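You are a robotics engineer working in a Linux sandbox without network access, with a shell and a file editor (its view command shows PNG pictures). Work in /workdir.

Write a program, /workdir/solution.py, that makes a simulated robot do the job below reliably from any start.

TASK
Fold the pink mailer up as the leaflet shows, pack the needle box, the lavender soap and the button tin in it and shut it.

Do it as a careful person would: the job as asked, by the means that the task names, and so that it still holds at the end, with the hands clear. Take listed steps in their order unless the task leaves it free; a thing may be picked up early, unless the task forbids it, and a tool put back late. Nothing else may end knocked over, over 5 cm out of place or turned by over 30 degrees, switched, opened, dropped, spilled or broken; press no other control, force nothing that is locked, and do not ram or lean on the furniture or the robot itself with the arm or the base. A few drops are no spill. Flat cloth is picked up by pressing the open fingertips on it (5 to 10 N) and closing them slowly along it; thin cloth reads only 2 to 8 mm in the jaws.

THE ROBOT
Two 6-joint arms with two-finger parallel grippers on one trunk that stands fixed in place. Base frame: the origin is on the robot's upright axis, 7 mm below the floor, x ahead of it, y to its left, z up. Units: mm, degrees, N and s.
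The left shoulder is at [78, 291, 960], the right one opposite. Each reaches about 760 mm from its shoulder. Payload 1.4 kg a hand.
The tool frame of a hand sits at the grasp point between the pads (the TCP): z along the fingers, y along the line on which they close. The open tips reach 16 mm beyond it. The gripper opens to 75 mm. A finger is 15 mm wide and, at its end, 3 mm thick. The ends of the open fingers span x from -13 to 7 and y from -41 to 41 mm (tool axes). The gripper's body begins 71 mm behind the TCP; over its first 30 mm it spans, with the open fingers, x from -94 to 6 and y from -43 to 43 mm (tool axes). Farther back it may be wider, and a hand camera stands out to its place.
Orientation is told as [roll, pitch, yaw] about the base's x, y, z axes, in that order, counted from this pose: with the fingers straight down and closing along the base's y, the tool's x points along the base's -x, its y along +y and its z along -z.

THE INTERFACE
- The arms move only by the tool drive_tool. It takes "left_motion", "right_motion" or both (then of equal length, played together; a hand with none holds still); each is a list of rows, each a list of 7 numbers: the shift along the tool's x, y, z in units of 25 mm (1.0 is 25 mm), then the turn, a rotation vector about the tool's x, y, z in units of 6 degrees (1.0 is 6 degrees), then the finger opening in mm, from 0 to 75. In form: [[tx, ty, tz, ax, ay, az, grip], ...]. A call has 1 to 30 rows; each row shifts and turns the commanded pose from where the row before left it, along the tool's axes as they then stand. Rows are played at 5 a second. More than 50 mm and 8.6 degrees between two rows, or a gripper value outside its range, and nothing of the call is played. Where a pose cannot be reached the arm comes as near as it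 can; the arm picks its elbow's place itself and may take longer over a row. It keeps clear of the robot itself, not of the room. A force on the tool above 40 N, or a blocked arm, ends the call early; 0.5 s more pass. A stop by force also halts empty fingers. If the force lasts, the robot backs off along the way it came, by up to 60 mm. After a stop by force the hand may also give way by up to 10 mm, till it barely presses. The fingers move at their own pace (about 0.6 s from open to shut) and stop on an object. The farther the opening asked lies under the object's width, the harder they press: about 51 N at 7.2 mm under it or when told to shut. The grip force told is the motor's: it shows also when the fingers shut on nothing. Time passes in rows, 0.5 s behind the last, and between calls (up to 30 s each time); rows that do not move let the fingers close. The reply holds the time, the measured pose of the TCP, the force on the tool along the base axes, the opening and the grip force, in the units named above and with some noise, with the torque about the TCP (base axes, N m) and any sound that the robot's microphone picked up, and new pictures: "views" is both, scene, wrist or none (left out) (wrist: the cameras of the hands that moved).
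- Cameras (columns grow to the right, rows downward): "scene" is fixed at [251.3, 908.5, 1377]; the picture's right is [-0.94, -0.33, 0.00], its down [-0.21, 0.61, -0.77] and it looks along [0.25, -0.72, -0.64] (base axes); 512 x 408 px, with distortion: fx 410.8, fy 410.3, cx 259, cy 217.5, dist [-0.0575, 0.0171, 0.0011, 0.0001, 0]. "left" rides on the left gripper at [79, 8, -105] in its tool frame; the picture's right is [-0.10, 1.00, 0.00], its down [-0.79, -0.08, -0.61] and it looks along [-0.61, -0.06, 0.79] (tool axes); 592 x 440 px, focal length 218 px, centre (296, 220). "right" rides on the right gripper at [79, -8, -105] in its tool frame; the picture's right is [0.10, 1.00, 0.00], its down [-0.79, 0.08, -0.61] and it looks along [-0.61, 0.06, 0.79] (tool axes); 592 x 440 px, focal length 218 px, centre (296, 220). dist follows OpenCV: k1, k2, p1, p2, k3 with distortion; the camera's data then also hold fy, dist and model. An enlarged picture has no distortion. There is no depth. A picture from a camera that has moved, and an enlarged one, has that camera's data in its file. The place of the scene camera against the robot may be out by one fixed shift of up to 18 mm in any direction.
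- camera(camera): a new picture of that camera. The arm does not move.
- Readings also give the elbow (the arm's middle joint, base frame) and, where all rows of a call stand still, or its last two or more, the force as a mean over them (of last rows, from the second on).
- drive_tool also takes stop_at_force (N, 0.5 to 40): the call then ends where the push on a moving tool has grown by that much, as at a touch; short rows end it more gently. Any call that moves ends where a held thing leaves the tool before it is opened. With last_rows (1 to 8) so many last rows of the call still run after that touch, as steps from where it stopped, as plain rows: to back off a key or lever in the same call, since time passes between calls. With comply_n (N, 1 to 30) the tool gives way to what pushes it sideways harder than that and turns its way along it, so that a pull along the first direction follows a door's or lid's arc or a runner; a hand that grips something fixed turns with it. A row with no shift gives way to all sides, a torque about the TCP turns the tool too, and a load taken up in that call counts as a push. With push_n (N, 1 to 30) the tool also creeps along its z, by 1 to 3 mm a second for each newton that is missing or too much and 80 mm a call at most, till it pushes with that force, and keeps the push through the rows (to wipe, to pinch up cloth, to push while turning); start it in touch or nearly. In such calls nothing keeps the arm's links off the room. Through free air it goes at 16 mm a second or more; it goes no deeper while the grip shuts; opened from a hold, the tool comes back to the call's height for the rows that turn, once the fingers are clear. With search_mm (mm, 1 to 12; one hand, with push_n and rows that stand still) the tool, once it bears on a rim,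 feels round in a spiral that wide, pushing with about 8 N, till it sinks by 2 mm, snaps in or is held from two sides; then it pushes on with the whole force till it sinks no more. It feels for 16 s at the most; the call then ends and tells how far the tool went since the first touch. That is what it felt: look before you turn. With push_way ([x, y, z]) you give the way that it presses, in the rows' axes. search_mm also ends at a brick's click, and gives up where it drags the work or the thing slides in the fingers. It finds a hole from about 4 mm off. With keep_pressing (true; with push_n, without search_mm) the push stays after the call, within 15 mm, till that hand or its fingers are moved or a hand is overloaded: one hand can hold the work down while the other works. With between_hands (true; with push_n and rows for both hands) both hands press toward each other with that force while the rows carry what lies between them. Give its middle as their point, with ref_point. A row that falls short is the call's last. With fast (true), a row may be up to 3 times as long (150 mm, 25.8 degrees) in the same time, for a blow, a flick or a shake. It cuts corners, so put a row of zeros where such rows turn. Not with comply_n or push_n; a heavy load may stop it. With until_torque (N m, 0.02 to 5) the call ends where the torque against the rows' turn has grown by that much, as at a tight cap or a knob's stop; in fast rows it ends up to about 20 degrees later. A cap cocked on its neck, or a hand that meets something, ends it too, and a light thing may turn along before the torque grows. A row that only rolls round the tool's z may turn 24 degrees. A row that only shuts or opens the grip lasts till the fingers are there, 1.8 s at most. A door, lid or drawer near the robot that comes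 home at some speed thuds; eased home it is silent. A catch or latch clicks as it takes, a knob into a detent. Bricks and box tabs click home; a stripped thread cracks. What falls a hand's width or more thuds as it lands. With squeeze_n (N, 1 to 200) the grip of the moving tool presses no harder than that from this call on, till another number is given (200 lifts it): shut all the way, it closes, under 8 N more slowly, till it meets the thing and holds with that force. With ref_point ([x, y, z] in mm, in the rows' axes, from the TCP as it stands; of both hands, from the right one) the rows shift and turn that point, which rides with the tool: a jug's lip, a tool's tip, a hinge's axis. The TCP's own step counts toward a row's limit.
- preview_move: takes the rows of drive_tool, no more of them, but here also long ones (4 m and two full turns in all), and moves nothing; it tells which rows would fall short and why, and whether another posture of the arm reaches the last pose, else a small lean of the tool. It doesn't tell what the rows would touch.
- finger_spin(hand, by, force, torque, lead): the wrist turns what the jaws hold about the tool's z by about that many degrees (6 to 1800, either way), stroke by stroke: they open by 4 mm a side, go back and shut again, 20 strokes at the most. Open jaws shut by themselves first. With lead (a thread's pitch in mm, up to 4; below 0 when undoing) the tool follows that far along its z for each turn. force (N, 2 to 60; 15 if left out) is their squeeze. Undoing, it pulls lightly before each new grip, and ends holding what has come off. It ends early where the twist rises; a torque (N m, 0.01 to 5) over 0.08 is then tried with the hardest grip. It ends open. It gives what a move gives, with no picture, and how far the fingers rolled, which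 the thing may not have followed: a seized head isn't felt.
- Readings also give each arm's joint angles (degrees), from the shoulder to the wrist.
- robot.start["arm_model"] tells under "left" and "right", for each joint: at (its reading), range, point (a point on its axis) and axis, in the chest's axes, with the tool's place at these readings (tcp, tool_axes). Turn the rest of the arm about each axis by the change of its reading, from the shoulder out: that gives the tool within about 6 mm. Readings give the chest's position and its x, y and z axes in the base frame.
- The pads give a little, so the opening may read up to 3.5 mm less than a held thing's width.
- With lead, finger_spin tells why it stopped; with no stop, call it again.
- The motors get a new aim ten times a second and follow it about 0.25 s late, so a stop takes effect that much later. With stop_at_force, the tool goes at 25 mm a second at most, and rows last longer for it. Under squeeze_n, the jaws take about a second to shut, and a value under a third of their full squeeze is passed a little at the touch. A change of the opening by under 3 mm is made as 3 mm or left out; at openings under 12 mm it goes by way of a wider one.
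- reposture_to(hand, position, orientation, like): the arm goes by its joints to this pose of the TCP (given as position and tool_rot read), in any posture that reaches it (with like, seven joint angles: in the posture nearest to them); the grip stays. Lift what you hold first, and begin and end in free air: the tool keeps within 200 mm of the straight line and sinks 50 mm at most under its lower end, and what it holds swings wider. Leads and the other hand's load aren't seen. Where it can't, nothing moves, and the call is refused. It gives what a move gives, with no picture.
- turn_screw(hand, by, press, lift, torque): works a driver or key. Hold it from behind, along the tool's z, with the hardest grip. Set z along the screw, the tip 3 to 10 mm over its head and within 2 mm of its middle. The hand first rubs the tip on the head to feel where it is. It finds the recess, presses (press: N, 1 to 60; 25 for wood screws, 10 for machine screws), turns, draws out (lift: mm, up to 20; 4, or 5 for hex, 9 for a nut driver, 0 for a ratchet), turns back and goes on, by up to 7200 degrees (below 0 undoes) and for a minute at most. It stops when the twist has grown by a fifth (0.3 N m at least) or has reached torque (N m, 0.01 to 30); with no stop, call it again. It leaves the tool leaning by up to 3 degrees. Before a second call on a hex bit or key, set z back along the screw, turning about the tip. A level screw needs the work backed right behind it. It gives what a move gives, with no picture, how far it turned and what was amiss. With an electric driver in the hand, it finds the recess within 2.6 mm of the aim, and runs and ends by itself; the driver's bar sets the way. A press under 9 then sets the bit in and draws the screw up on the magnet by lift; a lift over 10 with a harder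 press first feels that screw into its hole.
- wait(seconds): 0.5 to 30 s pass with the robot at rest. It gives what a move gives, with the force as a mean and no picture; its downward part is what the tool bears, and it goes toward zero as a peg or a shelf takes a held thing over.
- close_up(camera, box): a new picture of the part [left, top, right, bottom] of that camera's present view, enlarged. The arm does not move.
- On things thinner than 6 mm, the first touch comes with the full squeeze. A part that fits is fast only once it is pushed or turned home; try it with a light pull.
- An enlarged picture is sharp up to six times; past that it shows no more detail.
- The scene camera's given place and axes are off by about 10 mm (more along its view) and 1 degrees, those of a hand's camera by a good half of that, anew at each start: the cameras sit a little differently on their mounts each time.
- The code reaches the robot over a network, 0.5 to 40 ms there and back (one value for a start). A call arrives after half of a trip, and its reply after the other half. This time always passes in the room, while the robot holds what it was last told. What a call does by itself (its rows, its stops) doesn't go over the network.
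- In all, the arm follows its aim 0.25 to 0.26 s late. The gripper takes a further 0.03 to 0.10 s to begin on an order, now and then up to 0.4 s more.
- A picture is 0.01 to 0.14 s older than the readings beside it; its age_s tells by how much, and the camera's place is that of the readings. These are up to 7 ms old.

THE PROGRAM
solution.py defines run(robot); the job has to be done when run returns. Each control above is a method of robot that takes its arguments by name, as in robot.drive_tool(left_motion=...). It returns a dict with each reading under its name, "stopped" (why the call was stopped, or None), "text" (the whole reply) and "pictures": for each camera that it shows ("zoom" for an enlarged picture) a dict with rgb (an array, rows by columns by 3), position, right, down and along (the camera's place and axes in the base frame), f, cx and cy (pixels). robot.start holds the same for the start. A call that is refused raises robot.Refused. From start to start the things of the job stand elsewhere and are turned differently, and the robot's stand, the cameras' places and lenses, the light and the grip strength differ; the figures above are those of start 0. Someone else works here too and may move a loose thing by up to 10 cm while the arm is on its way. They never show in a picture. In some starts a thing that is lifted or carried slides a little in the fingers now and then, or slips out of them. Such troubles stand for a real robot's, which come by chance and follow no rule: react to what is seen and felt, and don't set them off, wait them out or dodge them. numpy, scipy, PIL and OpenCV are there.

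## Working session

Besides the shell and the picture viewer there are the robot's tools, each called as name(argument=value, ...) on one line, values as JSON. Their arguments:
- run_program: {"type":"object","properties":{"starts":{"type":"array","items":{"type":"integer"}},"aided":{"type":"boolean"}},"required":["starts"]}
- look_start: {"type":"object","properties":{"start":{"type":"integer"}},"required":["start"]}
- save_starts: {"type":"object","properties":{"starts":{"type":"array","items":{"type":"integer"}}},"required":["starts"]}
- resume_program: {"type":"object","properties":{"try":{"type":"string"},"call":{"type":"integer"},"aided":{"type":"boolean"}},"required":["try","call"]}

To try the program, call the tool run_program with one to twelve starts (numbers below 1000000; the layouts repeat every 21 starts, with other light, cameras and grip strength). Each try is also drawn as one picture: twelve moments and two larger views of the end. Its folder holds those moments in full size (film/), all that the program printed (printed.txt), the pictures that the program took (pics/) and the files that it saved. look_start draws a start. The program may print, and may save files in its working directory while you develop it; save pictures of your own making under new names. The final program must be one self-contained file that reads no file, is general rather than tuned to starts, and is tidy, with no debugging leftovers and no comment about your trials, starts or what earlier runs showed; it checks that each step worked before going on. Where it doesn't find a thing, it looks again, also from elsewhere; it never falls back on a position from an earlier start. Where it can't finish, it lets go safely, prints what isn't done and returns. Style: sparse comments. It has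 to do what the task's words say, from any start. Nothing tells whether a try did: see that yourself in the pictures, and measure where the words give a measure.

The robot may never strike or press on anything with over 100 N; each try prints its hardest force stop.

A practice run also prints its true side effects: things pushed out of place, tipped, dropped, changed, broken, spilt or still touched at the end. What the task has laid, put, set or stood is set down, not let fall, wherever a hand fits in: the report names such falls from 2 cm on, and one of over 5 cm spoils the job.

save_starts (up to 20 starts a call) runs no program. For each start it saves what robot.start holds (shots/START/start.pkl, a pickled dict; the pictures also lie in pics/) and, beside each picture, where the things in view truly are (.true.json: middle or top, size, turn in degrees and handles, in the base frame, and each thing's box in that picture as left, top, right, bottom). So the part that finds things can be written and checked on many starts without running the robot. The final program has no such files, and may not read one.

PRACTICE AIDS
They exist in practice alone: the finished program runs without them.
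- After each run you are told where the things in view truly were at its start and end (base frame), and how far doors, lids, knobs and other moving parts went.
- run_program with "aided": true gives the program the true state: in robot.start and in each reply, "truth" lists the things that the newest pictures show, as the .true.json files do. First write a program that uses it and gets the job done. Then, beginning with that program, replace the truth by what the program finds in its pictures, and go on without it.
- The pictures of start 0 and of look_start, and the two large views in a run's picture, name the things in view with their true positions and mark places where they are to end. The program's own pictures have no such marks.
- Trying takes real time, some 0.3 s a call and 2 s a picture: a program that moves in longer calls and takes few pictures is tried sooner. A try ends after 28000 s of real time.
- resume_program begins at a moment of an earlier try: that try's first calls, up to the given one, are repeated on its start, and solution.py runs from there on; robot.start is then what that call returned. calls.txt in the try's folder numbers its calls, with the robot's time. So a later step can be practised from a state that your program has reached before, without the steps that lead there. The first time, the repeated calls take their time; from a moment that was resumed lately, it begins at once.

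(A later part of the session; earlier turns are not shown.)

```bash
cd /workdir && grep -v '^      \[' runs/113_start13/log.txt | cut -c1-150
```

```text
plan 14 right 404 .down r 76.1,19.9,63.4 e -2,-5,3 F 4,-6,5 w47.4 | 387,75 -88  | f 91.6 b 68.3 oti 90.3 12.2 96.8
406 .ease l -98.8,-30.3,41.8 e -4,-8,-5 F -0,4,2 w2.6 | 387,72 -86  | f 88.1 b 68.3 oti 89.9 12.0 104.8
410 .down r 76.6,22.2,52.7 e -3,-3,2 F 4,-4,3 w38.9 | 386,76 -85  | f ? b 91.4 oti 87.2 9.9 124.1
412 .down r 72.9,23.1,43.1 e -5,-2,4 F 2,-0,5 w44.4 | 386,76 -85  | f ? b 91.3 oti 88.0 9.8 126.4
414 .down r 72.3,25.3,31.1 e -3,0,5 F 0,-1,4 w50.3 | 386,76 -85  | f ? b 91.3 oti 88.2 9.9 128.9
416 .ease l -98.5,18.5,40.1 e -4,-4,-7 F -3,-3,2 w2.6 | 386,75 -85  | f ? b 86.3 oti 88.3 9.9 130.0
418 .down r 93.4,18.8,15.1 e -2,-7,3 F -1,-1,16 w12.9 | 386,74 -85  | f ? b 86.0 oti 89.8 69.4 107.9
421 .b23 r 93.7,19.6,14.9 e -1,-6,3 F 0,-4,24 w12.9 | 386,74 -85  | f ? b 86.0 oti 89.8 69.6 107.7
423 .shut r 94.4,19.9,14.8 e -1,-6,2 F 1,-3,23 w8.9 | 386,74 -85  | f ? b 86.0 oti 90.3 71.1 109.0
426 .open r 93.3,19.7,14.6 e -2,-6,2 F -1,-4,26 w14.1 | 386,74 -85  | f ? b 86.0 oti 89.9 69.8 108.9
427 .b26 r 93.3,19.7,14.6 e -2,-6,2 F -1,-4,26 w14.1 | 386,74 -85  | f ? b 86.0 oti 89.9 69.8 108.9
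429 .shut r 94.5,19.6,14.5 e -1,-6,2 F 1,-4,25 w8.9 | 386,74 -85  | f ? b 86.0 oti 90.3 71.3 108.8
   ## 33 heard: click, click
433 .open r 97.2,15.1,5.7 e 2,-11,-7 F -2,-4,27 w13.7 | 386,74 -85  | f ? b 85.9 oti 89.6 90.4 89.9
== 440 [387, 70, 751] y-84 lid=-38 fe-=82 be-=81 fe+=90 be+=90 o+=90 t+=90 i+=90
plan 9 left == 454 [387, 69, 751] y-84 front=88
plan 13 left == 476 [386, 70, 751] y-83 t-=3 i-=49 t+=95 i+=86
plan 19 left 482 .down l -79.6,15.5,52.4 e -2,-10,-7 F -3,-4,4 w45.9 | 386,70 -83  | f 88.0 b 87.6 oti 90.3 12.2 109.7
484 .down l -78.9,16.0,45.5 e 1,-9,-5 F -6,-4,3 w39.2 | 386,70 -83  | f 88.0 b 87.6 oti 90.3 11.8 124.8
486 .down l -77.5,18.0,36.0 e 0,-7,-3 F -2,-1,5 w44.4 | 386,70 -83  | f 88.0 b 87.6 oti 90.3 10.7 128.1
488 .down l -77.9,19.4,22.0 e -3,-6,-4 F -0,-2,5 w47.7 | 386,70 -83  | f 88.0 b 87.6 oti 89.1 10.2 132.1
490 .down l -92.3,25.5,19.5 e 3,-5,3 F -2,-4,27 w21.5 | 386,70 -83  | f 88.0 b 87.7 oti 89.9 81.8 85.6
493 .b23 l -91.8,28.0,22.0 e 3,-2,5 F -3,-6,23 w21.1 | 386,70 -83  | f 88.0 b 87.7 oti 90.0 81.4 86.3
495 .shut l -91.9,28.0,22.1 e 3,-2,5 F -2,-3,21 w20.7 | 387,70 -83  | f 88.0 b 87.7 oti 90.0 80.8 87.1
499 .open l -92.4,27.5,21.8 e 3,-3,5 F -4,-5,28 w20.4 | 387,70 -83  | f 88.0 b 87.7 oti 90.0 80.0 88.2
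501 .b26 l -92.5,27.7,22.0 e 3,-2,5 F -3,-5,26 w20.4 | 387,70 -83  | f 88.0 b 87.7 oti 90.1 79.7 88.7
503 .shut l -92.5,27.9,22.0 e 2,-2,5 F -3,-5,26 w20.0 | 387,70 -83  | f 88.0 b 87.7 oti 90.1 78.9 89.7
508 .open l -92.9,26.3,20.5 e 2,-4,4 F -3,-3,29 w19.2 | 387,70 -83  | f 88.0 b 87.7 oti 90.2 77.7 91.6
509 .b29 l -92.9,26.3,20.5 e 2,-4,4 F -3,-3,29 w19.2 | 387,70 -83  | f 88.0 b 87.7 oti 90.2 77.7 91.6
511 .shut l -92.6,26.2,20.6 e 2,-4,4 F -2,-3,29 w18.9 | 387,70 -83  | f 88.0 b 87.7 oti 90.2 77.1 92.5
516 .open l -94.1,24.6,18.1 e 1,-6,1 F -3,-4,30 w18.1 | 387,70 -83  | f 88.0 b 87.7 oti 90.3 75.7 94.5
520 .b23 l -91.5,27.2,22.1 e 3,-3,5 F -5,-4,22 w17.8 | 387,70 -83  | f 88.0 b 87.7 oti 90.3 74.9 95.8
522 .shut l -91.9,27.4,22.3 e 3,-3,6 F -5,-4,23 w17.4 | 387,70 -83  | f 88.0 b 87.7 oti 90.3 74.5 96.5
525 .open l -92.0,27.3,22.4 e 3,-3,6 F -3,-3,24 w17.0 | 387,70 -83  | f 88.0 b 87.7 oti 90.3 73.9 97.4
526 .b26 l -92.0,27.3,22.4 e 3,-3,6 F -3,-3,24 w17.0 | 387,70 -83  | f 88.0 b 87.7 oti 90.3 73.9 97.4
528 .shut l -91.9,27.2,22.3 e 3,-3,6 F -6,-3,25 w16.6 | 387,70 -83  | f 88.0 b 87.7 oti 90.3 73.5 98.1
533 .open l -93.4,25.9,20.3 e 2,-4,4 F -5,-4,30 w16.3 | 387,70 -83  | f 88.1 b 87.7 oti 90.3 72.7 99.6
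535 .b29 l -93.1,26.3,21.2 e 2,-4,5 F -6,-3,29 w15.9 | 387,70 -83  | f 88.1 b 87.7 oti 90.3 72.5 99.8
537 .shut l -93.2,26.5,21.6 e 2,-4,5 F -7,-5,29 w15.5 | 387,70 -83  | f 88.1 b 87.7 oti 90.3 72.2 100.4
541 .open l -94.8,25.3,18.7 e 0,-5,2 F -3,-3,30 w15.5 | 387,70 -83  | f 88.1 b 87.7 oti 90.3 71.8 101.3
545 .b23 l -92.7,27.6,22.5 e 2,-3,6 F -4,-6,23 w15.5 | 387,70 -83  | f 88.1 b 87.7 oti 90.3 71.5 101.6
547 .shut l -92.8,27.6,22.5 e 2,-3,6 F -6,-5,22 w14.8 | 387,70 -83  | f 88.1 b 87.7 oti 90.3 71.2 102.2
550 .open l -93.1,27.4,22.6 e 2,-3,6 F -3,-3,23 w15.2 | 387,70 -83  | f 88.1 b 87.7 oti 90.3 71.0 102.6
552 .b26 l -93.2,27.4,22.5 e 2,-3,6 F -4,-3,24 w15.2 | 387,70 -83  | f 88.1 b 87.7 oti 90.3 71.0 102.7
554 .shut l -93.4,27.3,22.6 e 2,-3,6 F -7,-3,26 w14.1 | 387,70 -83  | f 88.1 b 87.7 oti 90.4 70.6 103.6
557 .open l -95.4,29.2,23.6 e -0,-1,7 F -5,-5,27 w15.5 | 387,70 -83  | f 88.1 b 87.7 oti 90.4 70.3 104.1
558 .b29 l -95.4,29.2,23.6 e -0,-1,7 F -5,-5,27 w15.5 | 387,70 -83  | f 88.1 b 87.7 oti 90.4 70.3 104.1
560 .shut l -96.9,29.1,23.5 e -2,-1,7 F -3,-8,26 w8.9 | 387,70 -83  | f 87.9 b 87.6 oti 90.3 73.3 106.8
   ## 165 heard: click, click
565 .open l -98.0,27.5,18.0 e -3,-3,1 F -3,-4,29 w14.1 | 387,70 -83  | f 88.8 b 88.6 oti 90.3 90.5 89.8
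== 573 [387, 70, 751] y-83 fe-=90 be-=90 o-=90 t-=91 i-=89
DONE
```

```bash
cd /workdir && cat > /tmp/e.py <<'EOF'
exec(open('/workdir/exp/ed.py').read())
P='src/70_job.py'
between(P,"    def press_tabs","    def find(",'''    def press_tabs(self, arm, palm):
        """Under the palm the closing fingers slide a side's tabs over their slots; as they open, the tabs sink home."""
        for force in 21, 13, 5:
            self.bear_down(arm, palm, force)
            self.rig.move(arm, dict(grip=0, rows=6), squeeze_n=45)
            self.note(arm, f'.shut{force}')  # DEBUG
            if arm.width < 10.2:
                break
        self.bear_down(arm, palm, 33)
        self.note(arm, '.hard')  # DEBUG
        self.rig.move(arm, dict(grip=palm['grip'], rows=7))
        self.note(arm, '.open')  # DEBUG

    def press_home(self, arm, palm, open_side):
        """Press a side till it clicks; an open side's ears set the walls upright meanwhile."""
        home = self.rig.clicks + 2
        if open_side:
            self.ease('back')
        self.go_down(arm, dict(palm, push=-9 * Z, grip=arm.grip), dict(grip=palm['grip'], rows=7), squeeze=45)
        for wall in None, None, None, 'front', None, 'back', None:
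            if open_side and wall:
                self.bear_down(arm, palm, 16)
                self.change_clasp(wall, open_side)
                self.ease(wall)
            with contextlib.suppress(Trouble):
                self.press_tabs(arm, palm)
            if self.rig.clicks >= home:
                return

''')
sub(P,"yield self.raise_side if mailer['outer', side] < 28 else self.roll_side, side","yield self.raise_side if min(mailer['outer', side] + 8, mailer['top', side] + mailer['inner', side]) < 40 else self.roll_side, side")
EOF
python3 /tmp/e.py && ./build.sh exp/cur.py; cat exp/full.py; sed -n 26,52p runs/104_start4/log.txt | cut -c1-170
```

```text
for n in 'roll_side','tuck_in': loud(n)
run=logged(run)
== 270 [422, 168, 751] y-95 front=85
plan 19 left == 289 [422, 169, 751] y-95 be+=81
>> fold_ear front -1 plan 11 left == 309 front=86 fe-=81
>> fold_ear back -1 plan 13 left == 329 [424, 169, 751] y-96 lid=-40 fe-=67 be-=81
>> start_side 1 plan 10 right == 342 i+=25
>> raise_side 1 plan 2 right == 361 [424, 170, 751] y-96 front=83 o+=43 t+=3 i+=51
>> roll_side 1 plan 14 right    ## STOP 365 stopped in row 20 (right hand): the held thing left the tool; the commanded pose is now the measured one
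367 .down r 77,21,60 e -1,-4,0 F 4,-3,4 w48.2 [420, 176, 751] y-99 front=92 back=70 fe-=87 fe+=90 be+=91 o+=90 t+=13 i+=102
369 .ease l -101,-24,44 e -6,-2,-2 F -3,6,2 w3.0 [418, 174, 751] y-97 front=90 i+=108
373 .back l -97,18,40 e -2,-0,-4 F -2,3,12 w2.4 back=91 fe-=81 be-=92 o+=88 i+=111
375 .down r 78,20,48 e -2,-5,-3 F 7,-4,2 w39.0 o+=90 i+=126
377 .down r 82,23,43 e -1,-2,5 F 2,-3,6 w33.5 i+=134
379 .down r 84,23,30 e 1,-2,3 F -4,1,2 w33.5 i+=139
   ## STOP 380 stopped in row 5 (right hand): the held thing left the tool; the commanded pose is now the measured one
382 .down r 95,21,20 e 0,-5,7 F 6,-4,16 w8.8 [419, 174, 751] y-97 t+=59 i+=120
385 .ease l -98,23,43 e -3,1,-3 F -2,-4,3 w2.4 [418, 174, 751] y-97 back=86 t+=73 i+=100
387 .shut r 94,23,24 e -0,1,-2 F -3,2,-0 w9.1 [418, 175, 751] y-97 t+=69 i+=111
   ## 388 heard: click, click
389 .palm r 97,20,9 e 2,-6,-3 F -2,-3,28 w17.1 [418, 174, 751] y-96 t+=90 i+=90
== 398 front=88 be-=81
>> start_side -1 plan 20 left == 410 back=88
>> raise_side -1 plan 7 left == 427 [417, 174, 751] y-95 fe-=84 t-=2 i-=32
>> roll_side -1 plan 23 left 432 .down l -81,25,89 e -3,-0,29 F -12,-13,23 w47.4 [424, 170, 751] y-97 fe-=90 be-=90 o-=90 t-=12 i-=55
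TROUBLE an inner wall does not go down
== 440 [425, 168, 751] y-97 fe-=85 be-=84 o-=50 t-=2 i-=32 ~ fe-=93(85) i-=3(-2)
>> roll_side -1    best pose [380   5 -90] 15 4
   shift [380.   5. -90.] 1 left
```

resume_program(try="104_start13", call=399, aided=true)

```text
start 13: the program ran to its end; ended at 1329 s after 164 calls; force stops 0; side effects: none; picture: runs/114_start13/film.png
truly, at the start (base frame, mm): pink mailer middle [427.0, 121.0, 751.0], turned -63.0 degrees; needle box middle [382.0, -280.0, 765.0], turned 104.0 degrees; pink mailer inside top [430.0, 123.0, 752.0], turned -63.0 degrees; lavender soap middle [289.0, -296.0, 766.0], turned 95.0 degrees; button tin middle [476.0, -264.0, 766.0], turned 100.0 degrees; narrow cream board middle [382.0, -280.0, 753.0], turned 100.0 degrees; pink mailer front wall middle [344.0, 79.0, 751.0], turned to 0.0 degrees (shut 90.0, open 0.0); pink mailer right front ear middle [398.0, -28.0, 751.0], turned to -0.0 degrees (shut 90.0, open 0.0); pink mailer left front ear middle [291.0, 187.0, 751.0], turned to -0.0 degrees (shut 90.0, open 0.0); pink mailer right outer wall middle [487.0, 0.0, 751.0], turned to -0.0 degrees (shut 90.0, open 0.0); pink mailer left outer wall middle [366.0, 241.0, 751.0], turned to -0.0 degrees (shut 90.0, open 0.0); pink mailer right wall top middle [505.0, -36.0, 751.0], turned to 0.0 degrees (shut 90.0, open 0.0); pink mailer right inner wall middle [522.0, -71.0, 751.0], turned to 0.0 degrees (shut 90.0, open 0.0); pink mailer left wall top middle [348.0, 277.0, 751.0], turned to 0.0 degrees (shut 90.0, open 0.0); pink mailer back wall middle [510.0, 162.0, 751.0], turned to -0.0 degrees (shut 90.0, open 0.0); pink mailer left inner wall middle [331.0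, 312.0, 751.0], turned to 0.0 degrees (shut 90.0, open 0.0)
truly, at the end (base frame, mm): pink mailer middle [405.0, 91.0, 789.0], turned -87.0 degrees; needle box middle [382.0, -280.0, 765.0], turned 104.0 degrees; lavender soap middle [289.0, -296.0, 766.0], turned 95.0 degrees; button tin middle [476.0, -264.0, 766.0], turned 100.0 degrees; pink mailer right front ear middle [410.0, -7.0, 842.0], turned to 81.8 degrees (shut 90.0, open 0.0); pink mailer left front ear middle [400.0, 189.0, 842.0], turned to 81.7 degrees (shut 90.0, open 0.0); pink mailer left inner wall middle [450.0, 265.0, 844.0], turned to 48.6 degrees (shut 90.0, open 0.0); pink mailer right inner wall middle [462.0, -16.0, 844.0], turned to 72.1 degrees (shut 90.0, open 0.0); pink mailer front wall middle [385.0, 90.0, 858.0], turned to 82.4 degrees (shut 90.0, open 0.0); pink mailer left wall top middle [424.0, 256.0, 817.0], turned to 3.0 degrees (shut 90.0, open 0.0); pink mailer right wall top middle [454.0, -51.0, 833.0], turned to 37.3 degrees (shut 90.0, open 0.0); pink mailer left outer wall middle [412.0, 221.0, 803.0], turned to 30.4 degrees (shut 90.0, open 0.0); pink mailer right outer wall middle [430.0, -29.0, 810.0], turned to 51.6 degrees (shut 90.0, open 0.0); pink mailer right back ear middle [471.0, -6.0, 788.0], turned to 78.7 degrees (shut 90.0, open 0.0); pink mailer left back ear middle [462.0, 193.0, 788.0], turned to 80.9 degrees (shut 90.0, open 0.0); pink mailer back wall middle [479.0, 94.0, 766.0], turned to 70.0 degrees (shut 90.0, open 0.0)
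truly, parts that move: pink mailer front wall turns from 90 (shut) to 0 (open) degrees: 0 at the start, 0 to 92.4 on the way, 82.4 at the end; pink mailer right front ear turns from 90 (shut) to 0 (open) degrees: -0 at the start, -0 to 90 on the way, 81.8 at the end; pink mailer left front ear turns from 90 (shut) to 0 (open) degrees: -0 at the start, -0 to 89.3 on the way, 81.7 at the end; pink mailer right outer wall turns from 90 (shut) to 0 (open) degrees: -0 at the start, -0 to 90.3 on the way, 51.6 at the end; pink mailer left outer wall turns from 90 (shut) to 0 (open) degrees: -0 at the start, -0 to 70.3 on the way, 30.4 at the end; pink mailer right wall top turns from 90 (shut) to 0 (open) degrees: 0 at the start, 0 to 71.2 on the way, 37.3 at the end; pink mailer right inner wall turns from 90 (shut) to 0 (open) degrees: 0 at the start, 0 to 131.6 on the way, 72.1 at the end; pink mailer left wall top turns from 90 (shut) to 0 (open) degrees: 0 at the start, 0 to 12.7 on the way, 3 at the end
WRONG
GAVE UP the mailer is not to be seen
```

```bash
cd /workdir && grep -v '^      \[' runs/114_start13/log.txt | cut -c1-150
```

```text
plan 14 right 404 .down r 76.5,18.3,61.8 e -1,-7,2 F 4,-7,4 w48.5 | 386,74 -88  | f 91.6 b 68.3 oti 90.3 12.7 97.4
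406 .ease l -99.5,-29.8,41.7 e -5,-8,-5 F -1,4,3 w2.6 | 386,72 -87  | f 88.1 b 68.3 oti 89.9 12.4 104.3
410 .down r 75.8,22.5,53.5 e -4,-2,3 F 5,-4,2 w38.9 | 386,76 -86  | f ? b 91.4 oti 88.1 9.9 122.9
412 .down r 72.4,23.6,44.0 e -5,-1,5 F 2,-1,5 w44.4 | 386,76 -86  | f ? b 91.4 oti 88.8 9.8 125.4
414 .down r 71.3,25.6,30.2 e -4,1,4 F 1,0,4 w51.1 | 386,76 -86  | f ? b 91.3 oti 89.0 9.9 128.8
416 .ease l -98.7,18.1,40.5 e -4,-4,-6 F -2,-4,2 w2.6 | 385,75 -86  | f ? b 85.9 oti 88.7 9.9 131.6
418 .down r 92.6,22.0,18.1 e -2,-4,6 F -1,-4,12 w12.9 | 385,74 -85  | f ? b 85.8 oti 90.3 53.5 122.1
423 .shut21 r 94.2,22.1,16.0 e -1,-4,4 F 1,-4,19 w8.9 | 385,74 -85  | f ? b 85.8 oti 90.3 69.5 110.6
426 .hard r 98.3,16.1,7.8 e 3,-10,-5 F 2,-5,32 w8.9 | 385,74 -85  | f ? b 85.8 oti 90.3 69.6 110.5
428 .open r 97.6,16.7,7.8 e 3,-9,-5 F -1,-5,32 w13.7 | 385,74 -85  | f ? b 85.7 oti 89.9 69.8 109.0
433 .shut21 r 94.8,23.2,16.6 e -0,-3,4 F -0,-3,21 w8.9 | 385,74 -85  | f ? b 85.7 oti 90.3 69.3 110.7
437 .hard r 98.8,16.6,7.8 e 4,-9,-5 F 0,-6,32 w8.9 | 385,74 -85  | f ? b 85.7 oti 90.3 69.4 110.6
439 .open r 98.3,17.2,7.9 e 3,-9,-5 F -1,-4,34 w13.7 | 385,73 -85  | f ? b 85.6 oti 89.9 69.9 108.9
444 .shut21 r 95.3,23.8,16.7 e 0,-2,4 F 0,-4,21 w8.9 | 385,73 -85  | f ? b 85.6 oti 90.3 69.4 110.7
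448 .hard r 99.2,17.8,8.0 e 4,-8,-4 F 0,-5,32 w8.9 | 386,73 -85  | f ? b 85.6 oti 90.3 69.5 110.5
450 .open r 98.7,18.1,7.9 e 4,-8,-4 F 1,-4,32 w13.7 | 386,73 -84  | f ? b 85.6 oti 89.9 69.8 109.1
458 .ease l -99.7,-35.2,68.8 e -5,-13,22 F -2,1,18 w0.0 | 386,73 -84  | f 91.2 b 82.2 oti 89.9 69.5 109.1
463 .shut21 r 95.8,25.3,17.1 e 1,-1,5 F 1,-4,20 w8.5 | 386,73 -84  | f 91.2 b 82.2 oti 90.0 69.0 111.0
467 .hard r 100.0,18.7,8.1 e 5,-7,-4 F 1,-7,33 w8.5 | 386,73 -84  | f 91.2 b 82.2 oti 90.0 69.0 111.0
469 .open r 97.6,19.1,8.1 e 3,-7,-4 F 1,-5,31 w14.8 | 386,73 -84  | f 91.1 b 81.9 oti 89.6 71.2 103.5
475 .shut21 r 95.7,25.8,16.8 e 1,-0,4 F 2,-4,21 w8.5 | 386,73 -84  | f 91.1 b 82.1 oti 90.0 69.3 110.8
479 .hard r 99.7,19.5,8.0 e 5,-6,-4 F 1,-4,32 w8.5 | 386,73 -84  | f 91.2 b 82.1 oti 90.0 69.3 110.8
481 .open r 98.1,19.5,8.0 e 3,-6,-4 F -2,-3,33 w13.3 | 386,73 -84  | f 91.1 b 82.1 oti 89.7 70.1 106.1
489 .ease l -98.4,18.0,42.9 e -3,-4,-4 F -4,-4,3 w2.6 | 386,73 -84  | f ? b 85.9 oti 89.7 69.8 106.3
494 .shut21 r 95.3,25.9,16.7 e 0,0,4 F 0,-4,21 w8.5 | 386,73 -84  | f ? b 85.9 oti 90.3 69.9 110.1
498 .hard r 99.5,20.0,8.5 e 5,-6,-4 F 1,-5,32 w8.5 | 386,73 -84  | f ? b 85.9 oti 90.3 70.1 109.9
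500 .open r 98.5,20.1,8.5 e 4,-6,-4 F -1,-2,32 w13.7 | 386,73 -84  | f ? b 85.8 oti 89.9 69.9 109.0
505 .shut21 r 95.7,26.4,17.1 e 1,1,5 F -0,-2,21 w8.5 | 386,73 -84  | f ? b 85.8 oti 90.3 69.4 110.7
509 .hard r 99.2,20.1,8.6 e 4,-6,-4 F 0,-3,32 w8.5 | 386,73 -84  | f ? b 85.8 oti 90.3 69.5 110.6
511 .open r 99.0,20.6,8.3 e 4,-5,-4 F -0,-3,33 w13.3 | 386,72 -84  | f ? b 85.8 oti 89.9 69.9 109.0
== 518 [386, 69, 751] y-84 fe-=82 be-=81 fe+=83 be+=80 o+=51 t+=39 i+=75 ~ be+=75(80)
plan 9 left == 532 [387, 68, 751] y-84 front=86 lid=-39 i-=28 ~ fe+=78(83)
plan 21 left == 553 [405, 91, 789] y-87 t44 front=82 o-=30 t-=3 i-=49 fe+=82 i+=72 q0.11 ~ xy[55. -5.] yaw11.6 front=77(82) fe-=60(82) be-=75(81) o-=4
WRONG
== 558 back=70 q0.19 ~ xy[ 9. -3.] front=95(82) back=32(70) o+=43(52)
WRONG
== 563  q0.18 ~ xy[109. -24.] yaw89.1 front=25(82) fe-=60(82) be-=-26(81) o-=54(30) i-=79(51) fe+=118(82) o+=-4(52) i+=134(75)
WRONG
GAVE UP the mailer is not to be seen
```

```bash
cd /workdir && cat > /tmp/e.py <<'EOF'
exec(open('/workdir/exp/ed.py').read())
P='src/70_job.py'
between(P,"    def press_tabs","    def find(",'''    def press_tabs(self, arm, palm, width):
        """Close the fingers just so far that a side's tabs stand over their slots, for a clamped side cannot sink; press it."""
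        self.rig.move(arm, dict(at=palm['at'] + 14 * Z, push=0 * Z, rows=4))
        asked = width
        for _ in range(5):
            self.rig.move(arm, dict(grip=palm['grip'], rows=3), dict(grip=asked, rows=4))
            self.note(arm, f'.a{asked:.1f}')  # DEBUG
            if abs(arm.width - width) < 0.3:
                break
            asked += np.clip(width - arm.width, -1, 1)
        self.bear_down(arm, palm, 32)
        self.note(arm, '.hard')  # DEBUG
        self.rig.move(arm, dict(grip=palm['grip'], rows=6))
        self.note(arm, '.open')  # DEBUG

    def press_home(self, arm, palm, open_side):
        """Press a side till it clicks; an open side's ears set the walls upright meanwhile."""
        home = self.rig.clicks + 2
        if open_side:
            self.ease('back')
        self.go_down(arm, dict(palm, push=-11 * Z, grip=arm.grip), dict(grip=palm['grip'], rows=7), squeeze=30)
        self.bear_down(arm, palm, 22)
        for wall, width in zip((None, None, None, 'front', None, 'back', None), (9.7, 9.4, 10, 9.7, 9.2, 9.7, 9.2)):
            if open_side and wall:
                self.bear_down(arm, palm, 16)
                self.change_clasp(wall, open_side)
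                self.ease(wall)
            with contextlib.suppress(Trouble):
                self.press_tabs(arm, palm, width)
            if self.rig.clicks >= home:
                return

''')
sub('src/55_strokes.py',"hug=True, grip=14, push","hug=True, grip=15, push")
EOF
python3 /tmp/e.py && cat > exp/cur.py <<'EOF'
@logged
def run(robot):
    H=resume(robot,'104_start13/399');precise(1);loud('roll_side')
    H.roll_side(1)
    if H.mailer.rolled(1): H.start_side(-1);precise(-1);H.raise_side(-1);H.roll_side(-1)
EOF
./build.sh exp/cur.py
```

```text
(no output)
```

resume_program(try="104_start13", call=399, aided=true)

```text
start 13: the program ran to its end; ended at 1292 s after 126 calls; force stops 0; side effects: none; picture: runs/115_start13/film.png
truly, at the start (base frame, mm): pink mailer middle [427.0, 121.0, 751.0], turned -63.0 degrees; needle box middle [382.0, -280.0, 765.0], turned 104.0 degrees; pink mailer inside top [430.0, 123.0, 752.0], turned -63.0 degrees; lavender soap middle [289.0, -296.0, 766.0], turned 95.0 degrees; button tin middle [476.0, -264.0, 766.0], turned 100.0 degrees; narrow cream board middle [382.0, -280.0, 753.0], turned 100.0 degrees; pink mailer front wall middle [344.0, 79.0, 751.0], turned to 0.0 degrees (shut 90.0, open 0.0); pink mailer right front ear middle [398.0, -28.0, 751.0], turned to -0.0 degrees (shut 90.0, open 0.0); pink mailer left front ear middle [291.0, 187.0, 751.0], turned to -0.0 degrees (shut 90.0, open 0.0); pink mailer right outer wall middle [487.0, 0.0, 751.0], turned to -0.0 degrees (shut 90.0, open 0.0); pink mailer left outer wall middle [366.0, 241.0, 751.0], turned to -0.0 degrees (shut 90.0, open 0.0); pink mailer right wall top middle [505.0, -36.0, 751.0], turned to 0.0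 degrees (shut 90.0, open 0.0); pink mailer right inner wall middle [522.0, -71.0, 751.0], turned to 0.0 degrees (shut 90.0, open 0.0); pink mailer left wall top middle [348.0, 277.0, 751.0], turned to 0.0 degrees (shut 90.0, open 0.0); pink mailer back wall middle [510.0, 162.0, 751.0], turned to -0.0 degrees (shut 90.0, open 0.0); pink mailer left inner wall middle [331.0, 312.0, 751.0], turned to 0.0 degrees (shut 90.0, open 0.0)
truly, at the end (base frame, mm): pink mailer middle [390.0, 69.0, 751.0], turned -84.0 degrees; needle box middle [382.0, -280.0, 765.0], turned 104.0 degrees; pink mailer inside top [394.0, 70.0, 752.0], turned -84.0 degrees; lavender soap middle [289.0, -296.0, 766.0], turned 95.0 degrees; button tin middle [476.0, -264.0, 766.0], turned 100.0 degrees; pink mailer left lid wing middle [468.0, 193.0, 866.0], turned to 1.1 degrees (shut 90.0, open 0.0); pink mailer right wall top middle [400.0, -25.0, 824.0], turned to 93.3 degrees (shut 90.0, open 0.0); pink mailer left wall top middle [379.0, 164.0, 824.0], turned to 90.7 degrees (shut 90.0, open 0.0); pink mailer right lid wing middle [493.0, -34.0, 866.0], turned to 0.6 degrees (shut 90.0, open 0.0); pink mailer right front ear middle [369.0, -29.0, 786.0], turned to 89.5 degrees (shut 90.0, open 0.0); pink mailer right outer wall middle [400.0, -29.0, 787.0], turned to 89.6 degrees (shut 90.0, open 0.0); pink mailer left outer wall middle [379.0, 167.0, 787.0], turned to 89.6 degrees (shut 90.0, open 0.0); pink mailer right inner wall middle [400.0, -22.0, 787.0], turned to 86.1 degrees (shut 90.0, open 0.0); pink mailer left inner wall middle [380.0, 160.0, 788.0], turned to 88.7 degrees (shut 90.0, open 0.0); pink mailer lid middle [481.0, 79.0, 866.0], turned to -38.4 degrees (shut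 90.0, open 0.0); pink mailer tuck flap middle [537.0, 86.0, 934.0], turned to -1.2 degrees (shut 90.0, open 0.0)
truly, parts that move: pink mailer front wall turns from 90 (shut) to 0 (open) degrees: 0 at the start, 0 to 92.4 on the way, 89.3 at the end; pink mailer right front ear turns from 90 (shut) to 0 (open) degrees: -0 at the start, -0 to 90 on the way, 89.5 at the end; pink mailer left front ear turns from 90 (shut) to 0 (open) degrees: -0 at the start, -0 to 90 on the way, 89.5 at the end; pink mailer right outer wall turns from 90 (shut) to 0 (open) degrees: -0 at the start, -0 to 90.3 on the way, 89.6 at the end; pink mailer left outer wall turns from 90 (shut) to 0 (open) degrees: -0 at the start, -0 to 90.3 on the way, 89.6 at the end; pink mailer right wall top turns from 90 (shut) to 0 (open) degrees: 0 at the start, 0 to 94.5 on the way, 93.3 at the end; pink mailer right inner wall turns from 90 (shut) to 0 (open) degrees: 0 at the start, 0 to 130.8 on the way, 86.1 at the end; pink mailer left wall top turns from 90 (shut) to 0 (open) degrees: 0 at the start, 0 to 90.8 on the way, 90.7 at the end
== 525 [390, 69, 751] y-84 fe-=90 be-=90 o-=90 t-=91 i-=89 ~ tuck=4(-1)
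DONE
```

```bash
cd /workdir && grep -v '^      \[' runs/115_start13/log.txt | sed -e 's/|.*| f/| f/' | cut -c1-150
```

```text
plan 14 right    ## STOP 4 stopped in row 20 (right hand): the held thing left the tool; the commanded pose is now the measured one
405 .down r 76.1,21.0,58.6 e -2,-4,-1 F 3,-3,4 w48.5 | f 91.5 b 68.0 oti 90.3 12.2 103.2
407 .ease l -101.0,-30.5,39.8 e -6,-8,-7 F 1,4,0 w3.3 | f 89.1 b 68.1 oti 90.0 11.7 105.7
412 .down r 74.5,21.7,52.0 e -5,-3,1 F 5,-4,4 w39.2 | f ? b 91.4 oti 87.9 9.7 124.1
414 .down r 71.8,22.0,44.7 e -6,-3,5 F 1,-0,5 w44.4 | f ? b 91.4 oti 88.2 9.6 125.7
416 .down r 70.3,23.1,29.5 e -5,-2,3 F -0,1,6 w50.3 | f ? b 91.3 oti 88.5 10.0 129.6
418 .ease l -99.4,21.4,42.0 e -4,-1,-5 F -3,-4,2 w2.6 | f ? b 86.2 oti 88.5 9.9 130.8
420 .down r 89.8,18.4,17.1 e -5,-7,5 F 0,-1,17 w14.1 | f ? b 86.2 oti 90.3 54.3 121.1
425 .a9.7 r 95.0,25.3,25.6 e -0,-1,-1 F -2,3,-4 w9.2 | f ? b 85.9 oti 90.3 60.1 119.5
427 .a10.2 r 94.0,24.6,24.8 e -1,-1,-2 F 1,0,-1 w10.4 | f ? b 85.7 oti 90.3 58.5 120.0
   ## STOP 29 stopped in row 7 (right hand): the held thing left the tool; the commanded pose is now the measured one
430 .a9.5 r 95.8,25.7,25.7 e 1,-0,-1 F -2,0,-4 w9.6 | f ? b 85.7 oti 90.3 59.1 119.9
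   ## STOP 32 stopped in row 3 (right hand): the held thing left the tool; the commanded pose is now the measured one
   ## 35 heard: click, click
437 .hard r 99.6,19.5,7.6 e 5,-6,-5 F -1,-3,32 w9.6 | f ? b 85.6 oti 89.6 90.7 89.7
439 .open r 97.2,19.7,7.7 e 2,-6,-5 F -1,-4,31 w15.2 | f ? b 85.6 oti 89.6 90.6 88.9
== 448 [390, 69, 751] y-84 lid=-38 fe-=82 be-=81 fe+=90 be+=90 o+=90 t+=91 i+=89
plan 9 left == 461 front=88 ~ tuck=4(-1)
plan 13 left == 482 [389, 69, 751] y-84 t-=4 i-=47 t+=93 i+=86
plan 19 left 488 .down l -78.8,17.7,56.0 e -1,-7,-4 F -2,-4,3 w47.7 | f 88.0 b 87.6 oti 90.1 13.7 103.0
490 .down l -79.5,18.7,48.4 e 0,-6,-2 F -4,-4,3 w38.5 | f 88.0 b 87.6 oti 90.3 13.6 121.5
492 .down l -77.9,21.3,38.2 e -0,-4,-1 F -1,-1,6 w44.8 | f 88.0 b 87.6 oti 90.3 12.4 125.0
494 .down l -77.0,21.4,24.5 e -2,-4,-2 F -0,-0,6 w50.0 | f 88.0 b 87.6 oti 88.3 11.8 128.9
496 .down l -93.8,28.1,21.6 e 1,-2,5 F -2,-3,25 w17.0 | f 88.0 b 87.6 oti 90.3 73.6 97.7
   ## STOP 100 stopped in row 4 (left hand): the held thing left the tool; the commanded pose is now the measured one
502 .a9.7 l -95.9,29.9,31.1 e -1,-0,0 F 0,3,-5 w9.2 | f 88.0 b 87.6 oti 90.3 64.4 115.4
504 .a10.2 l -95.1,30.2,32.5 e -0,0,2 F -2,-0,-1 w10.4 | f 88.0 b 87.6 oti 90.2 62.6 116.0
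506 .a9.5 l -95.9,30.4,32.4 e -1,0,2 F 0,0,-3 w9.2 | f 88.0 b 87.6 oti 90.3 62.3 117.4
508 .a10.0 l -95.8,30.4,32.5 e -1,0,2 F 1,1,-3 w9.6 | f 88.0 b 87.6 oti 90.2 61.8 117.3
   ## 110 heard: click, click
513 .hard l -101.9,25.1,15.9 e -7,-5,-1 F -1,-3,31 w9.6 | f 89.2 b 89.1 oti 89.7 90.8 89.6
515 .open l -99.7,25.6,16.2 e -5,-5,-0 F 2,-5,29 w14.4 | f 89.2 b 89.1 oti 89.6 90.7 88.7
== 525 [390, 69, 751] y-84 fe-=90 be-=90 o-=90 t-=91 i-=89 ~ tuck=4(-1)
DONE
```

```bash
cd /workdir && cat > /tmp/e.py <<'EOF'
exec(open('/workdir/exp/ed.py').read())
P='src/70_job.py'
sub(P,"        asked = width\n        for _ in range(5):","        asked = width + 0.2\n        for _ in range(6):")
sub(P,"asked += np.clip(width - arm.width, -1, 1)","asked += np.clip(0.5 * (width - arm.width), -1, 1)")
sub(P,"if abs(arm.width - width) < 0.3:","if abs(arm.width - width) < 0.31:")
EOF
python3 /tmp/e.py && ./build.sh exp/full.py && cat exp/walk.py | head -40 && time OMP_NUM_THREADS=1 python3 exp/walk.py 0 9 2>&1 | cut -c1-400 | tail -20
```

```text
exec(open('/workdir/exp/lays.py').read())
import io
def one(n):
    o=io.StringIO();t0=time.time();notes=[]
    with contextlib.redirect_stdout(o):
        H=layout(n);H.table.tall=4*ndimage.distance_transform_edt(~ndimage.binary_opening(H.table.tall<=0,iterations=10));shifts=0
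        H.arrange(lid_prying,crosswise(H.mailer),EASY-6)
        for _ in range(40):
            task=next(H.to_do(),None)
            if not task: break
            name=task[0].__name__+''.join(str(getattr(x,'name',x))[0] for x in task[1:]);k=len(o.getvalue());print('>>',name)
            try:
                task[0](*task[1:]);c=int(re.findall(r'plan (-?\d+)',o.getvalue()[k:])[-1])
                if c>=EASY+8*(name=='tuck_in'): notes.append(f'{name}={c}')
            except Trouble as e:
                notes.append(f'{name}:{e}'.replace('the hands do not reach','NO').upper());old=H.table,H.mailer.pose
                if task[0].__name__=='pack': task[1].packed=True;continue
                G=job_at((400,20,-85));G.mailer.state[5:]=H.mailer.state[5:];adopt(G.rig)
                try: getattr(G,task[0].__name__)(*task[1:])
                except Trouble: break
                H.mailer.state[5:]=G.mailer.state[5:]
    open(f'/tmp/walk{n}.txt','w').write(o.getvalue())
    print(n,f"{H.rig.robot.robot.t:.0f}s cpu {time.time()-t0:.0f} shifts {o.getvalue().count('shift')}",*notes,flush=True)
with multiprocessing.get_context('fork').Pool(2) as P: P.map(one,[int(a) for a in sys.argv[1:]] or range(20),1)
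9 1253s cpu 36 shifts 4 fold_wing-=28
0 1353s cpu 67 shifts 9
real	1m8.032s
user	1m43.183s
sys	0m0.223s
```

run_program(starts=[0,1,3,6,7,9,10,11,12,14,16,20], aided=true)

```text
start 0: the program ran to its end; ended at 1936 s after 819 calls; force stops 0; side effects: swap board was pushed out of place; picture: runs/116_start0/film.png
truly, at the start (base frame, mm): pink mailer middle [424.0, 273.0, 748.0], turned -23.0 degrees; needle box middle [448.0, -164.0, 763.0], turned -107.0 degrees; pink mailer inside top [425.0, 276.0, 750.0], turned -23.0 degrees; lavender soap middle [536.0, -198.0, 763.0], turned -116.0 degrees; button tin middle [359.0, -130.0, 763.0], turned -111.0 degrees; pink mailer left front ear middle [278.0, 235.0, 748.0], turned to -0.0 degrees (shut 90.0, open 0.0); pink mailer front wall middle [388.0, 187.0, 748.0], turned to 0.0 degrees (shut 90.0, open 0.0); pink mailer left outer wall middle [299.0, 325.0, 748.0], turned to -0.0 degrees (shut 90.0, open 0.0); pink mailer left wall top middle [263.0, 341.0, 748.0], turned to 0.0 degrees (shut 90.0, open 0.0); pink mailer left inner wall middle [227.0, 356.0, 748.0], turned to 0.0 degrees (shut 90.0, open 0.0); pink mailer right front ear middle [499.0, 142.0, 748.0], turned to -0.0 degrees (shut 90.0, open 0.0); pink mailer left back ear middle [349.0, 404.0, 748.0], turned to 0.0 degrees (shut 90.0, open 0.0); pink mailer back wall middle [460.0, 359.0, 748.0], turned to -0.0 degrees (shut 90.0, open 0.0); pink mailer right outer wall middle [548.0, 220.0, 748.0], turned to -0.0 degrees (shut 90.0, open 0.0); pink mailer right wall top middle [585.0, 205.0, 748.0], turned to 0.0 degrees (shut 90.0, open 0.0); narrow cream board middle [448.0, -164.0, 751.0], turned -111.0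 degrees
truly, at the end (base frame, mm): pink mailer middle [471.0, 24.0, 748.0], turned -65.0 degrees; pink mailer left wall top middle [431.0, 110.0, 821.0], turned to 90.5 degrees (shut 90.0, open 0.0); pink mailer left outer wall middle [430.0, 113.0, 785.0], turned to 89.6 degrees (shut 90.0, open 0.0); pink mailer left lid wing middle [438.0, 101.0, 792.0], turned to 95.6 degrees (shut 90.0, open 0.0); narrow cream board middle [570.0, -238.0, 751.0], turned -139.0 degrees; pink mailer right wall top middle [510.0, -63.0, 821.0], turned to 91.1 degrees (shut 90.0, open 0.0)
truly, parts that move: pink mailer left front ear turns from 90 (shut) to 0 (open) degrees: -0 at the start, -32.9 to 144.3 on the way, 89.5 at the end; pink mailer front wall turns from 90 (shut) to 0 (open) degrees: 0 at the start, 0 to 148.7 on the way, 89.3 at the end; pink mailer left outer wall turns from 90 (shut) to 0 (open) degrees: -0 at the start, -0 to 90.3 on the way, 89.6 at the end; pink mailer left wall top turns from 90 (shut) to 0 (open) degrees: 0 at the start, -0.8 to 94.1 on the way, 90.5 at the end; pink mailer left inner wall turns from 90 (shut) to 0 (open) degrees: 0 at the start, -0.3 to 130.8 on the way, 88.9 at the end; pink mailer right front ear turns from 90 (shut) to 0 (open) degrees: -0 at the start, -32.9 to 144.9 on the way, 89.5 at the end; pink mailer left back ear turns from 90 (shut) to 0 (open) degrees: 0 at the start, -23.2 to 142.6 on the way, 89.5 at the end; pink mailer back wall turns from 90 (shut) to 0 (open) degrees: -0 at the start, -0.4 to 145.2 on the way, 91 at the end
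The mailer is folded, packed and shut.
DONE

start 1: the program ran to its end; ended at 1875 s after 818 calls; force stops 0; side effects: none; picture: runs/116_start1/film.png
truly, at the start (base frame, mm): pink mailer middle [431.0, 182.0, 750.0], turned -70.0 degrees; needle box middle [375.0, -245.0, 764.0], turned 26.0 degrees; pink mailer inside top [435.0, 183.0, 751.0], turned -70.0 degrees; lavender soap middle [340.0, -157.0, 765.0], turned 17.0 degrees; button tin middle [411.0, -333.0, 765.0], turned 22.0 degrees; pink mailer front wall middle [344.0, 150.0, 750.0], turned to 0.0 degrees (shut 90.0, open 0.0); pink mailer right front ear middle [386.0, 37.0, 750.0], turned to -0.0 degrees (shut 90.0, open 0.0); narrow cream board middle [375.0, -245.0, 752.0], turned 22.0 degrees; pink mailer left front ear middle [304.0, 263.0, 750.0], turned to -0.0 degrees (shut 90.0, open 0.0); pink mailer right outer wall middle [477.0, 55.0, 750.0], turned to -0.0 degrees (shut 90.0, open 0.0); pink mailer right wall top middle [491.0, 17.0, 750.0], turned to 0.0 degrees (shut 90.0, open 0.0); pink mailer right inner wall middle [504.0, -20.0, 750.0], turned to 0.0 degrees (shut 90.0, open 0.0); pink mailer left outer wall middle [385.0, 309.0, 750.0], turned to -0.0 degrees (shut 90.0, open 0.0); pink mailer back wall middle [519.0, 213.0, 750.0], turned to -0.0 degrees (shut 90.0, open 0.0); pink mailer right back ear middle [558.0, 100.0, 750.0], turned to 0.0 degrees (shut 90.0, open 0.0); pink mailer left wall top middle [372.0, 346.0, 750.0], turned to 0.0 degrees (shut 90.0, open 0.0)
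truly, at the end (base frame, mm): narrow cream board middle [377.0, -249.0, 752.0], turned 21.0 degrees; pink mailer right wall top middle [474.0, -112.0, 823.0], turned to 93.8 degrees (shut 90.0, open 0.0); pink mailer right front ear middle [443.0, -117.0, 785.0], turned to 89.5 degrees (shut 90.0, open 0.0); pink mailer right outer wall middle [474.0, -116.0, 787.0], turned to 89.6 degrees (shut 90.0, open 0.0); pink mailer right inner wall middle [474.0, -109.0, 787.0], turned to 85.6 degrees (shut 90.0, open 0.0); pink mailer left wall top middle [449.0, 76.0, 823.0], turned to 90.8 degrees (shut 90.0, open 0.0); pink mailer right lid wing middle [474.0, -101.0, 794.0], turned to 96.7 degrees (shut 90.0, open 0.0); pink mailer left outer wall middle [448.0, 80.0, 787.0], turned to 89.6 degrees (shut 90.0, open 0.0); pink mailer left lid wing middle [452.0, 65.0, 794.0], turned to 96.4 degrees (shut 90.0, open 0.0)
truly, parts that move: pink mailer front wall turns from 90 (shut) to 0 (open) degrees: 0 at the start, 0 to 154.7 on the way, 89.3 at the end; pink mailer right front ear turns from 90 (shut) to 0 (open) degrees: -0 at the start, -55.8 to 144.8 on the way, 89.5 at the end; pink mailer left front ear turns from 90 (shut) to 0 (open) degrees: -0 at the start, -55.8 to 145 on the way, 89.5 at the end; pink mailer right outer wall turns from 90 (shut) to 0 (open) degrees: -0 at the start, -0 to 92 on the way, 89.6 at the end; pink mailer right wall top turns from 90 (shut) to 0 (open) degrees: 0 at the start, 0 to 94.7 on the way, 93.8 at the end; pink mailer right inner wall turns from 90 (shut) to 0 (open) degrees: 0 at the start, 0 to 131.3 on the way, 85.6 at the end; pink mailer left outer wall turns from 90 (shut) to 0 (open) degrees: -0 at the start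, -0 to 90.3 on the way, 89.6 at the end; pink mailer back wall turns from 90 (shut) to 0 (open) degrees: -0 at the start, -0.4 to 144.1 on the way, 91 at the end
The mailer is folded, packed and shut.
DONE

start 3: the program ran to its end; ended at 1769 s after 725 calls; force stops 0; side effects: none; picture: runs/116_start3/film.png
truly, at the start (base frame, mm): pink mailer middle [438.0, 219.0, 732.0], turned -35.0 degrees; needle box middle [556.0, -175.0, 746.0], turned -98.0 degrees; pink mailer inside top [440.0, 222.0, 733.0], turned -35.0 degrees; lavender soap middle [649.0, -195.0, 747.0], turned -107.0 degrees; button tin middle [464.0, -155.0, 747.0], turned -102.0 degrees; pink mailer front wall middle [385.0, 143.0, 732.0], turned to 0.0 degrees (shut 90.0, open 0.0); pink mailer left front ear middle [287.0, 212.0, 732.0], turned to -0.0 degrees (shut 90.0, open 0.0); pink mailer left outer wall middle [327.0, 296.0, 732.0], turned to -0.0 degrees (shut 90.0, open 0.0); pink mailer right front ear middle [485.0, 75.0, 732.0], turned to -0.0 degrees (shut 90.0, open 0.0); pink mailer left wall top middle [294.0, 318.0, 732.0], turned to 0.0 degrees (shut 90.0, open 0.0); pink mailer left inner wall middle [262.0, 341.0, 732.0], turned to 0.0 degrees (shut 90.0, open 0.0); pink mailer right outer wall middle [549.0, 142.0, 732.0], turned to -0.0 degrees (shut 90.0, open 0.0); pink mailer back wall middle [491.0, 296.0, 732.0], turned to -0.0 degrees (shut 90.0, open 0.0); pink mailer left back ear middle [391.0, 363.0, 732.0], turned to 0.0 degrees (shut 90.0, open 0.0); pink mailer right wall top middle [582.0, 120.0, 732.0], turned to 0.0 degrees (shut 90.0, open 0.0); pink mailer right back ear middle [589.0, 226.0, 732.0], turned to 0.0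 degrees (shut 90.0, open 0.0)
truly, at the end (base frame, mm): pink mailer middle [432.0, 40.0, 732.0], turned -69.0 degrees; needle box middle [419.0, 99.0, 741.0], turned -157.0 degrees; pink mailer inside top [436.0, 41.0, 733.0], turned -69.0 degrees; lavender soap middle [452.0, -9.0, 742.0], turned -161.0 degrees; button tin middle [433.0, 40.0, 742.0], turned 68.0 degrees; pink mailer front wall middle [379.0, 19.0, 768.0], turned to 89.0 degrees (shut 90.0, open 0.0); pink mailer right wall top middle [466.0, -49.0, 805.0], turned to 93.2 degrees (shut 90.0, open 0.0); pink mailer right front ear middle [437.0, -61.0, 767.0], turned to 89.5 degrees (shut 90.0, open 0.0); pink mailer right inner wall middle [465.0, -46.0, 768.0], turned to 86.2 degrees (shut 90.0, open 0.0); pink mailer right outer wall middle [468.0, -52.0, 768.0], turned to 89.6 degrees (shut 90.0, open 0.0); pink mailer right lid wing middle [514.0, -19.0, 865.0], turned to 96.1 degrees (shut 90.0, open 0.0); pink mailer back wall middle [485.0, 60.0, 768.0], turned to 89.9 degrees (shut 90.0, open 0.0); pink mailer lid middle [507.0, 68.0, 854.0], turned to -25.0 degrees (shut 90.0, open 0.0); pink mailer left wall top middle [399.0, 129.0, 805.0], turned to 91.5 degrees (shut 90.0, open 0.0); pink mailer left front ear middle [369.0, 117.0, 767.0], turned to 89.5 degrees (shut 90.0, open 0.0); pink mailer left outer wall middle [397.0, 132.0, 768.0], turned to 89.6 degrees (shut 90.0, open 0.0)
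truly, parts that move: pink mailer front wall turns from 90 (shut) to 0 (open) degrees: 0 at the start, 0 to 154.2 on the way, 89 at the end; pink mailer left front ear turns from 90 (shut) to 0 (open) degrees: -0 at the start, -54.8 to 144.8 on the way, 89.5 at the end; pink mailer left outer wall turns from 90 (shut) to 0 (open) degrees: -0 at the start, -0.2 to 90.3 on the way, 89.6 at the end; pink mailer right front ear turns from 90 (shut) to 0 (open) degrees: -0 at the start, -52.2 to 145 on the way, 89.5 at the end; pink mailer left wall top turns from 90 (shut) to 0 (open) degrees: 0 at the start, 0 to 94.2 on the way, 91.5 at the end; pink mailer left inner wall turns from 90 (shut) to 0 (open) degrees: 0 at the start, 0 to 128.9 on the way, 87.9 at the end; pink mailer right outer wall turns from 90 (shut) to 0 (open) degrees: -0 at the start, -0 to 90.8 on the way, 89.6 at the end; pink mailer back wall turns from 90 (shut) to 0 (open) degrees: -0 at the start, -0.4 to 139.6 on the way, 89.9 at the end
Stopped: a hand finds no free way. Not done: shutting the mailer
DONE

start 6: the program ran to its end; ended at 1276 s after 470 calls; force stops 0; side effects: none; picture: runs/116_start6/film.png
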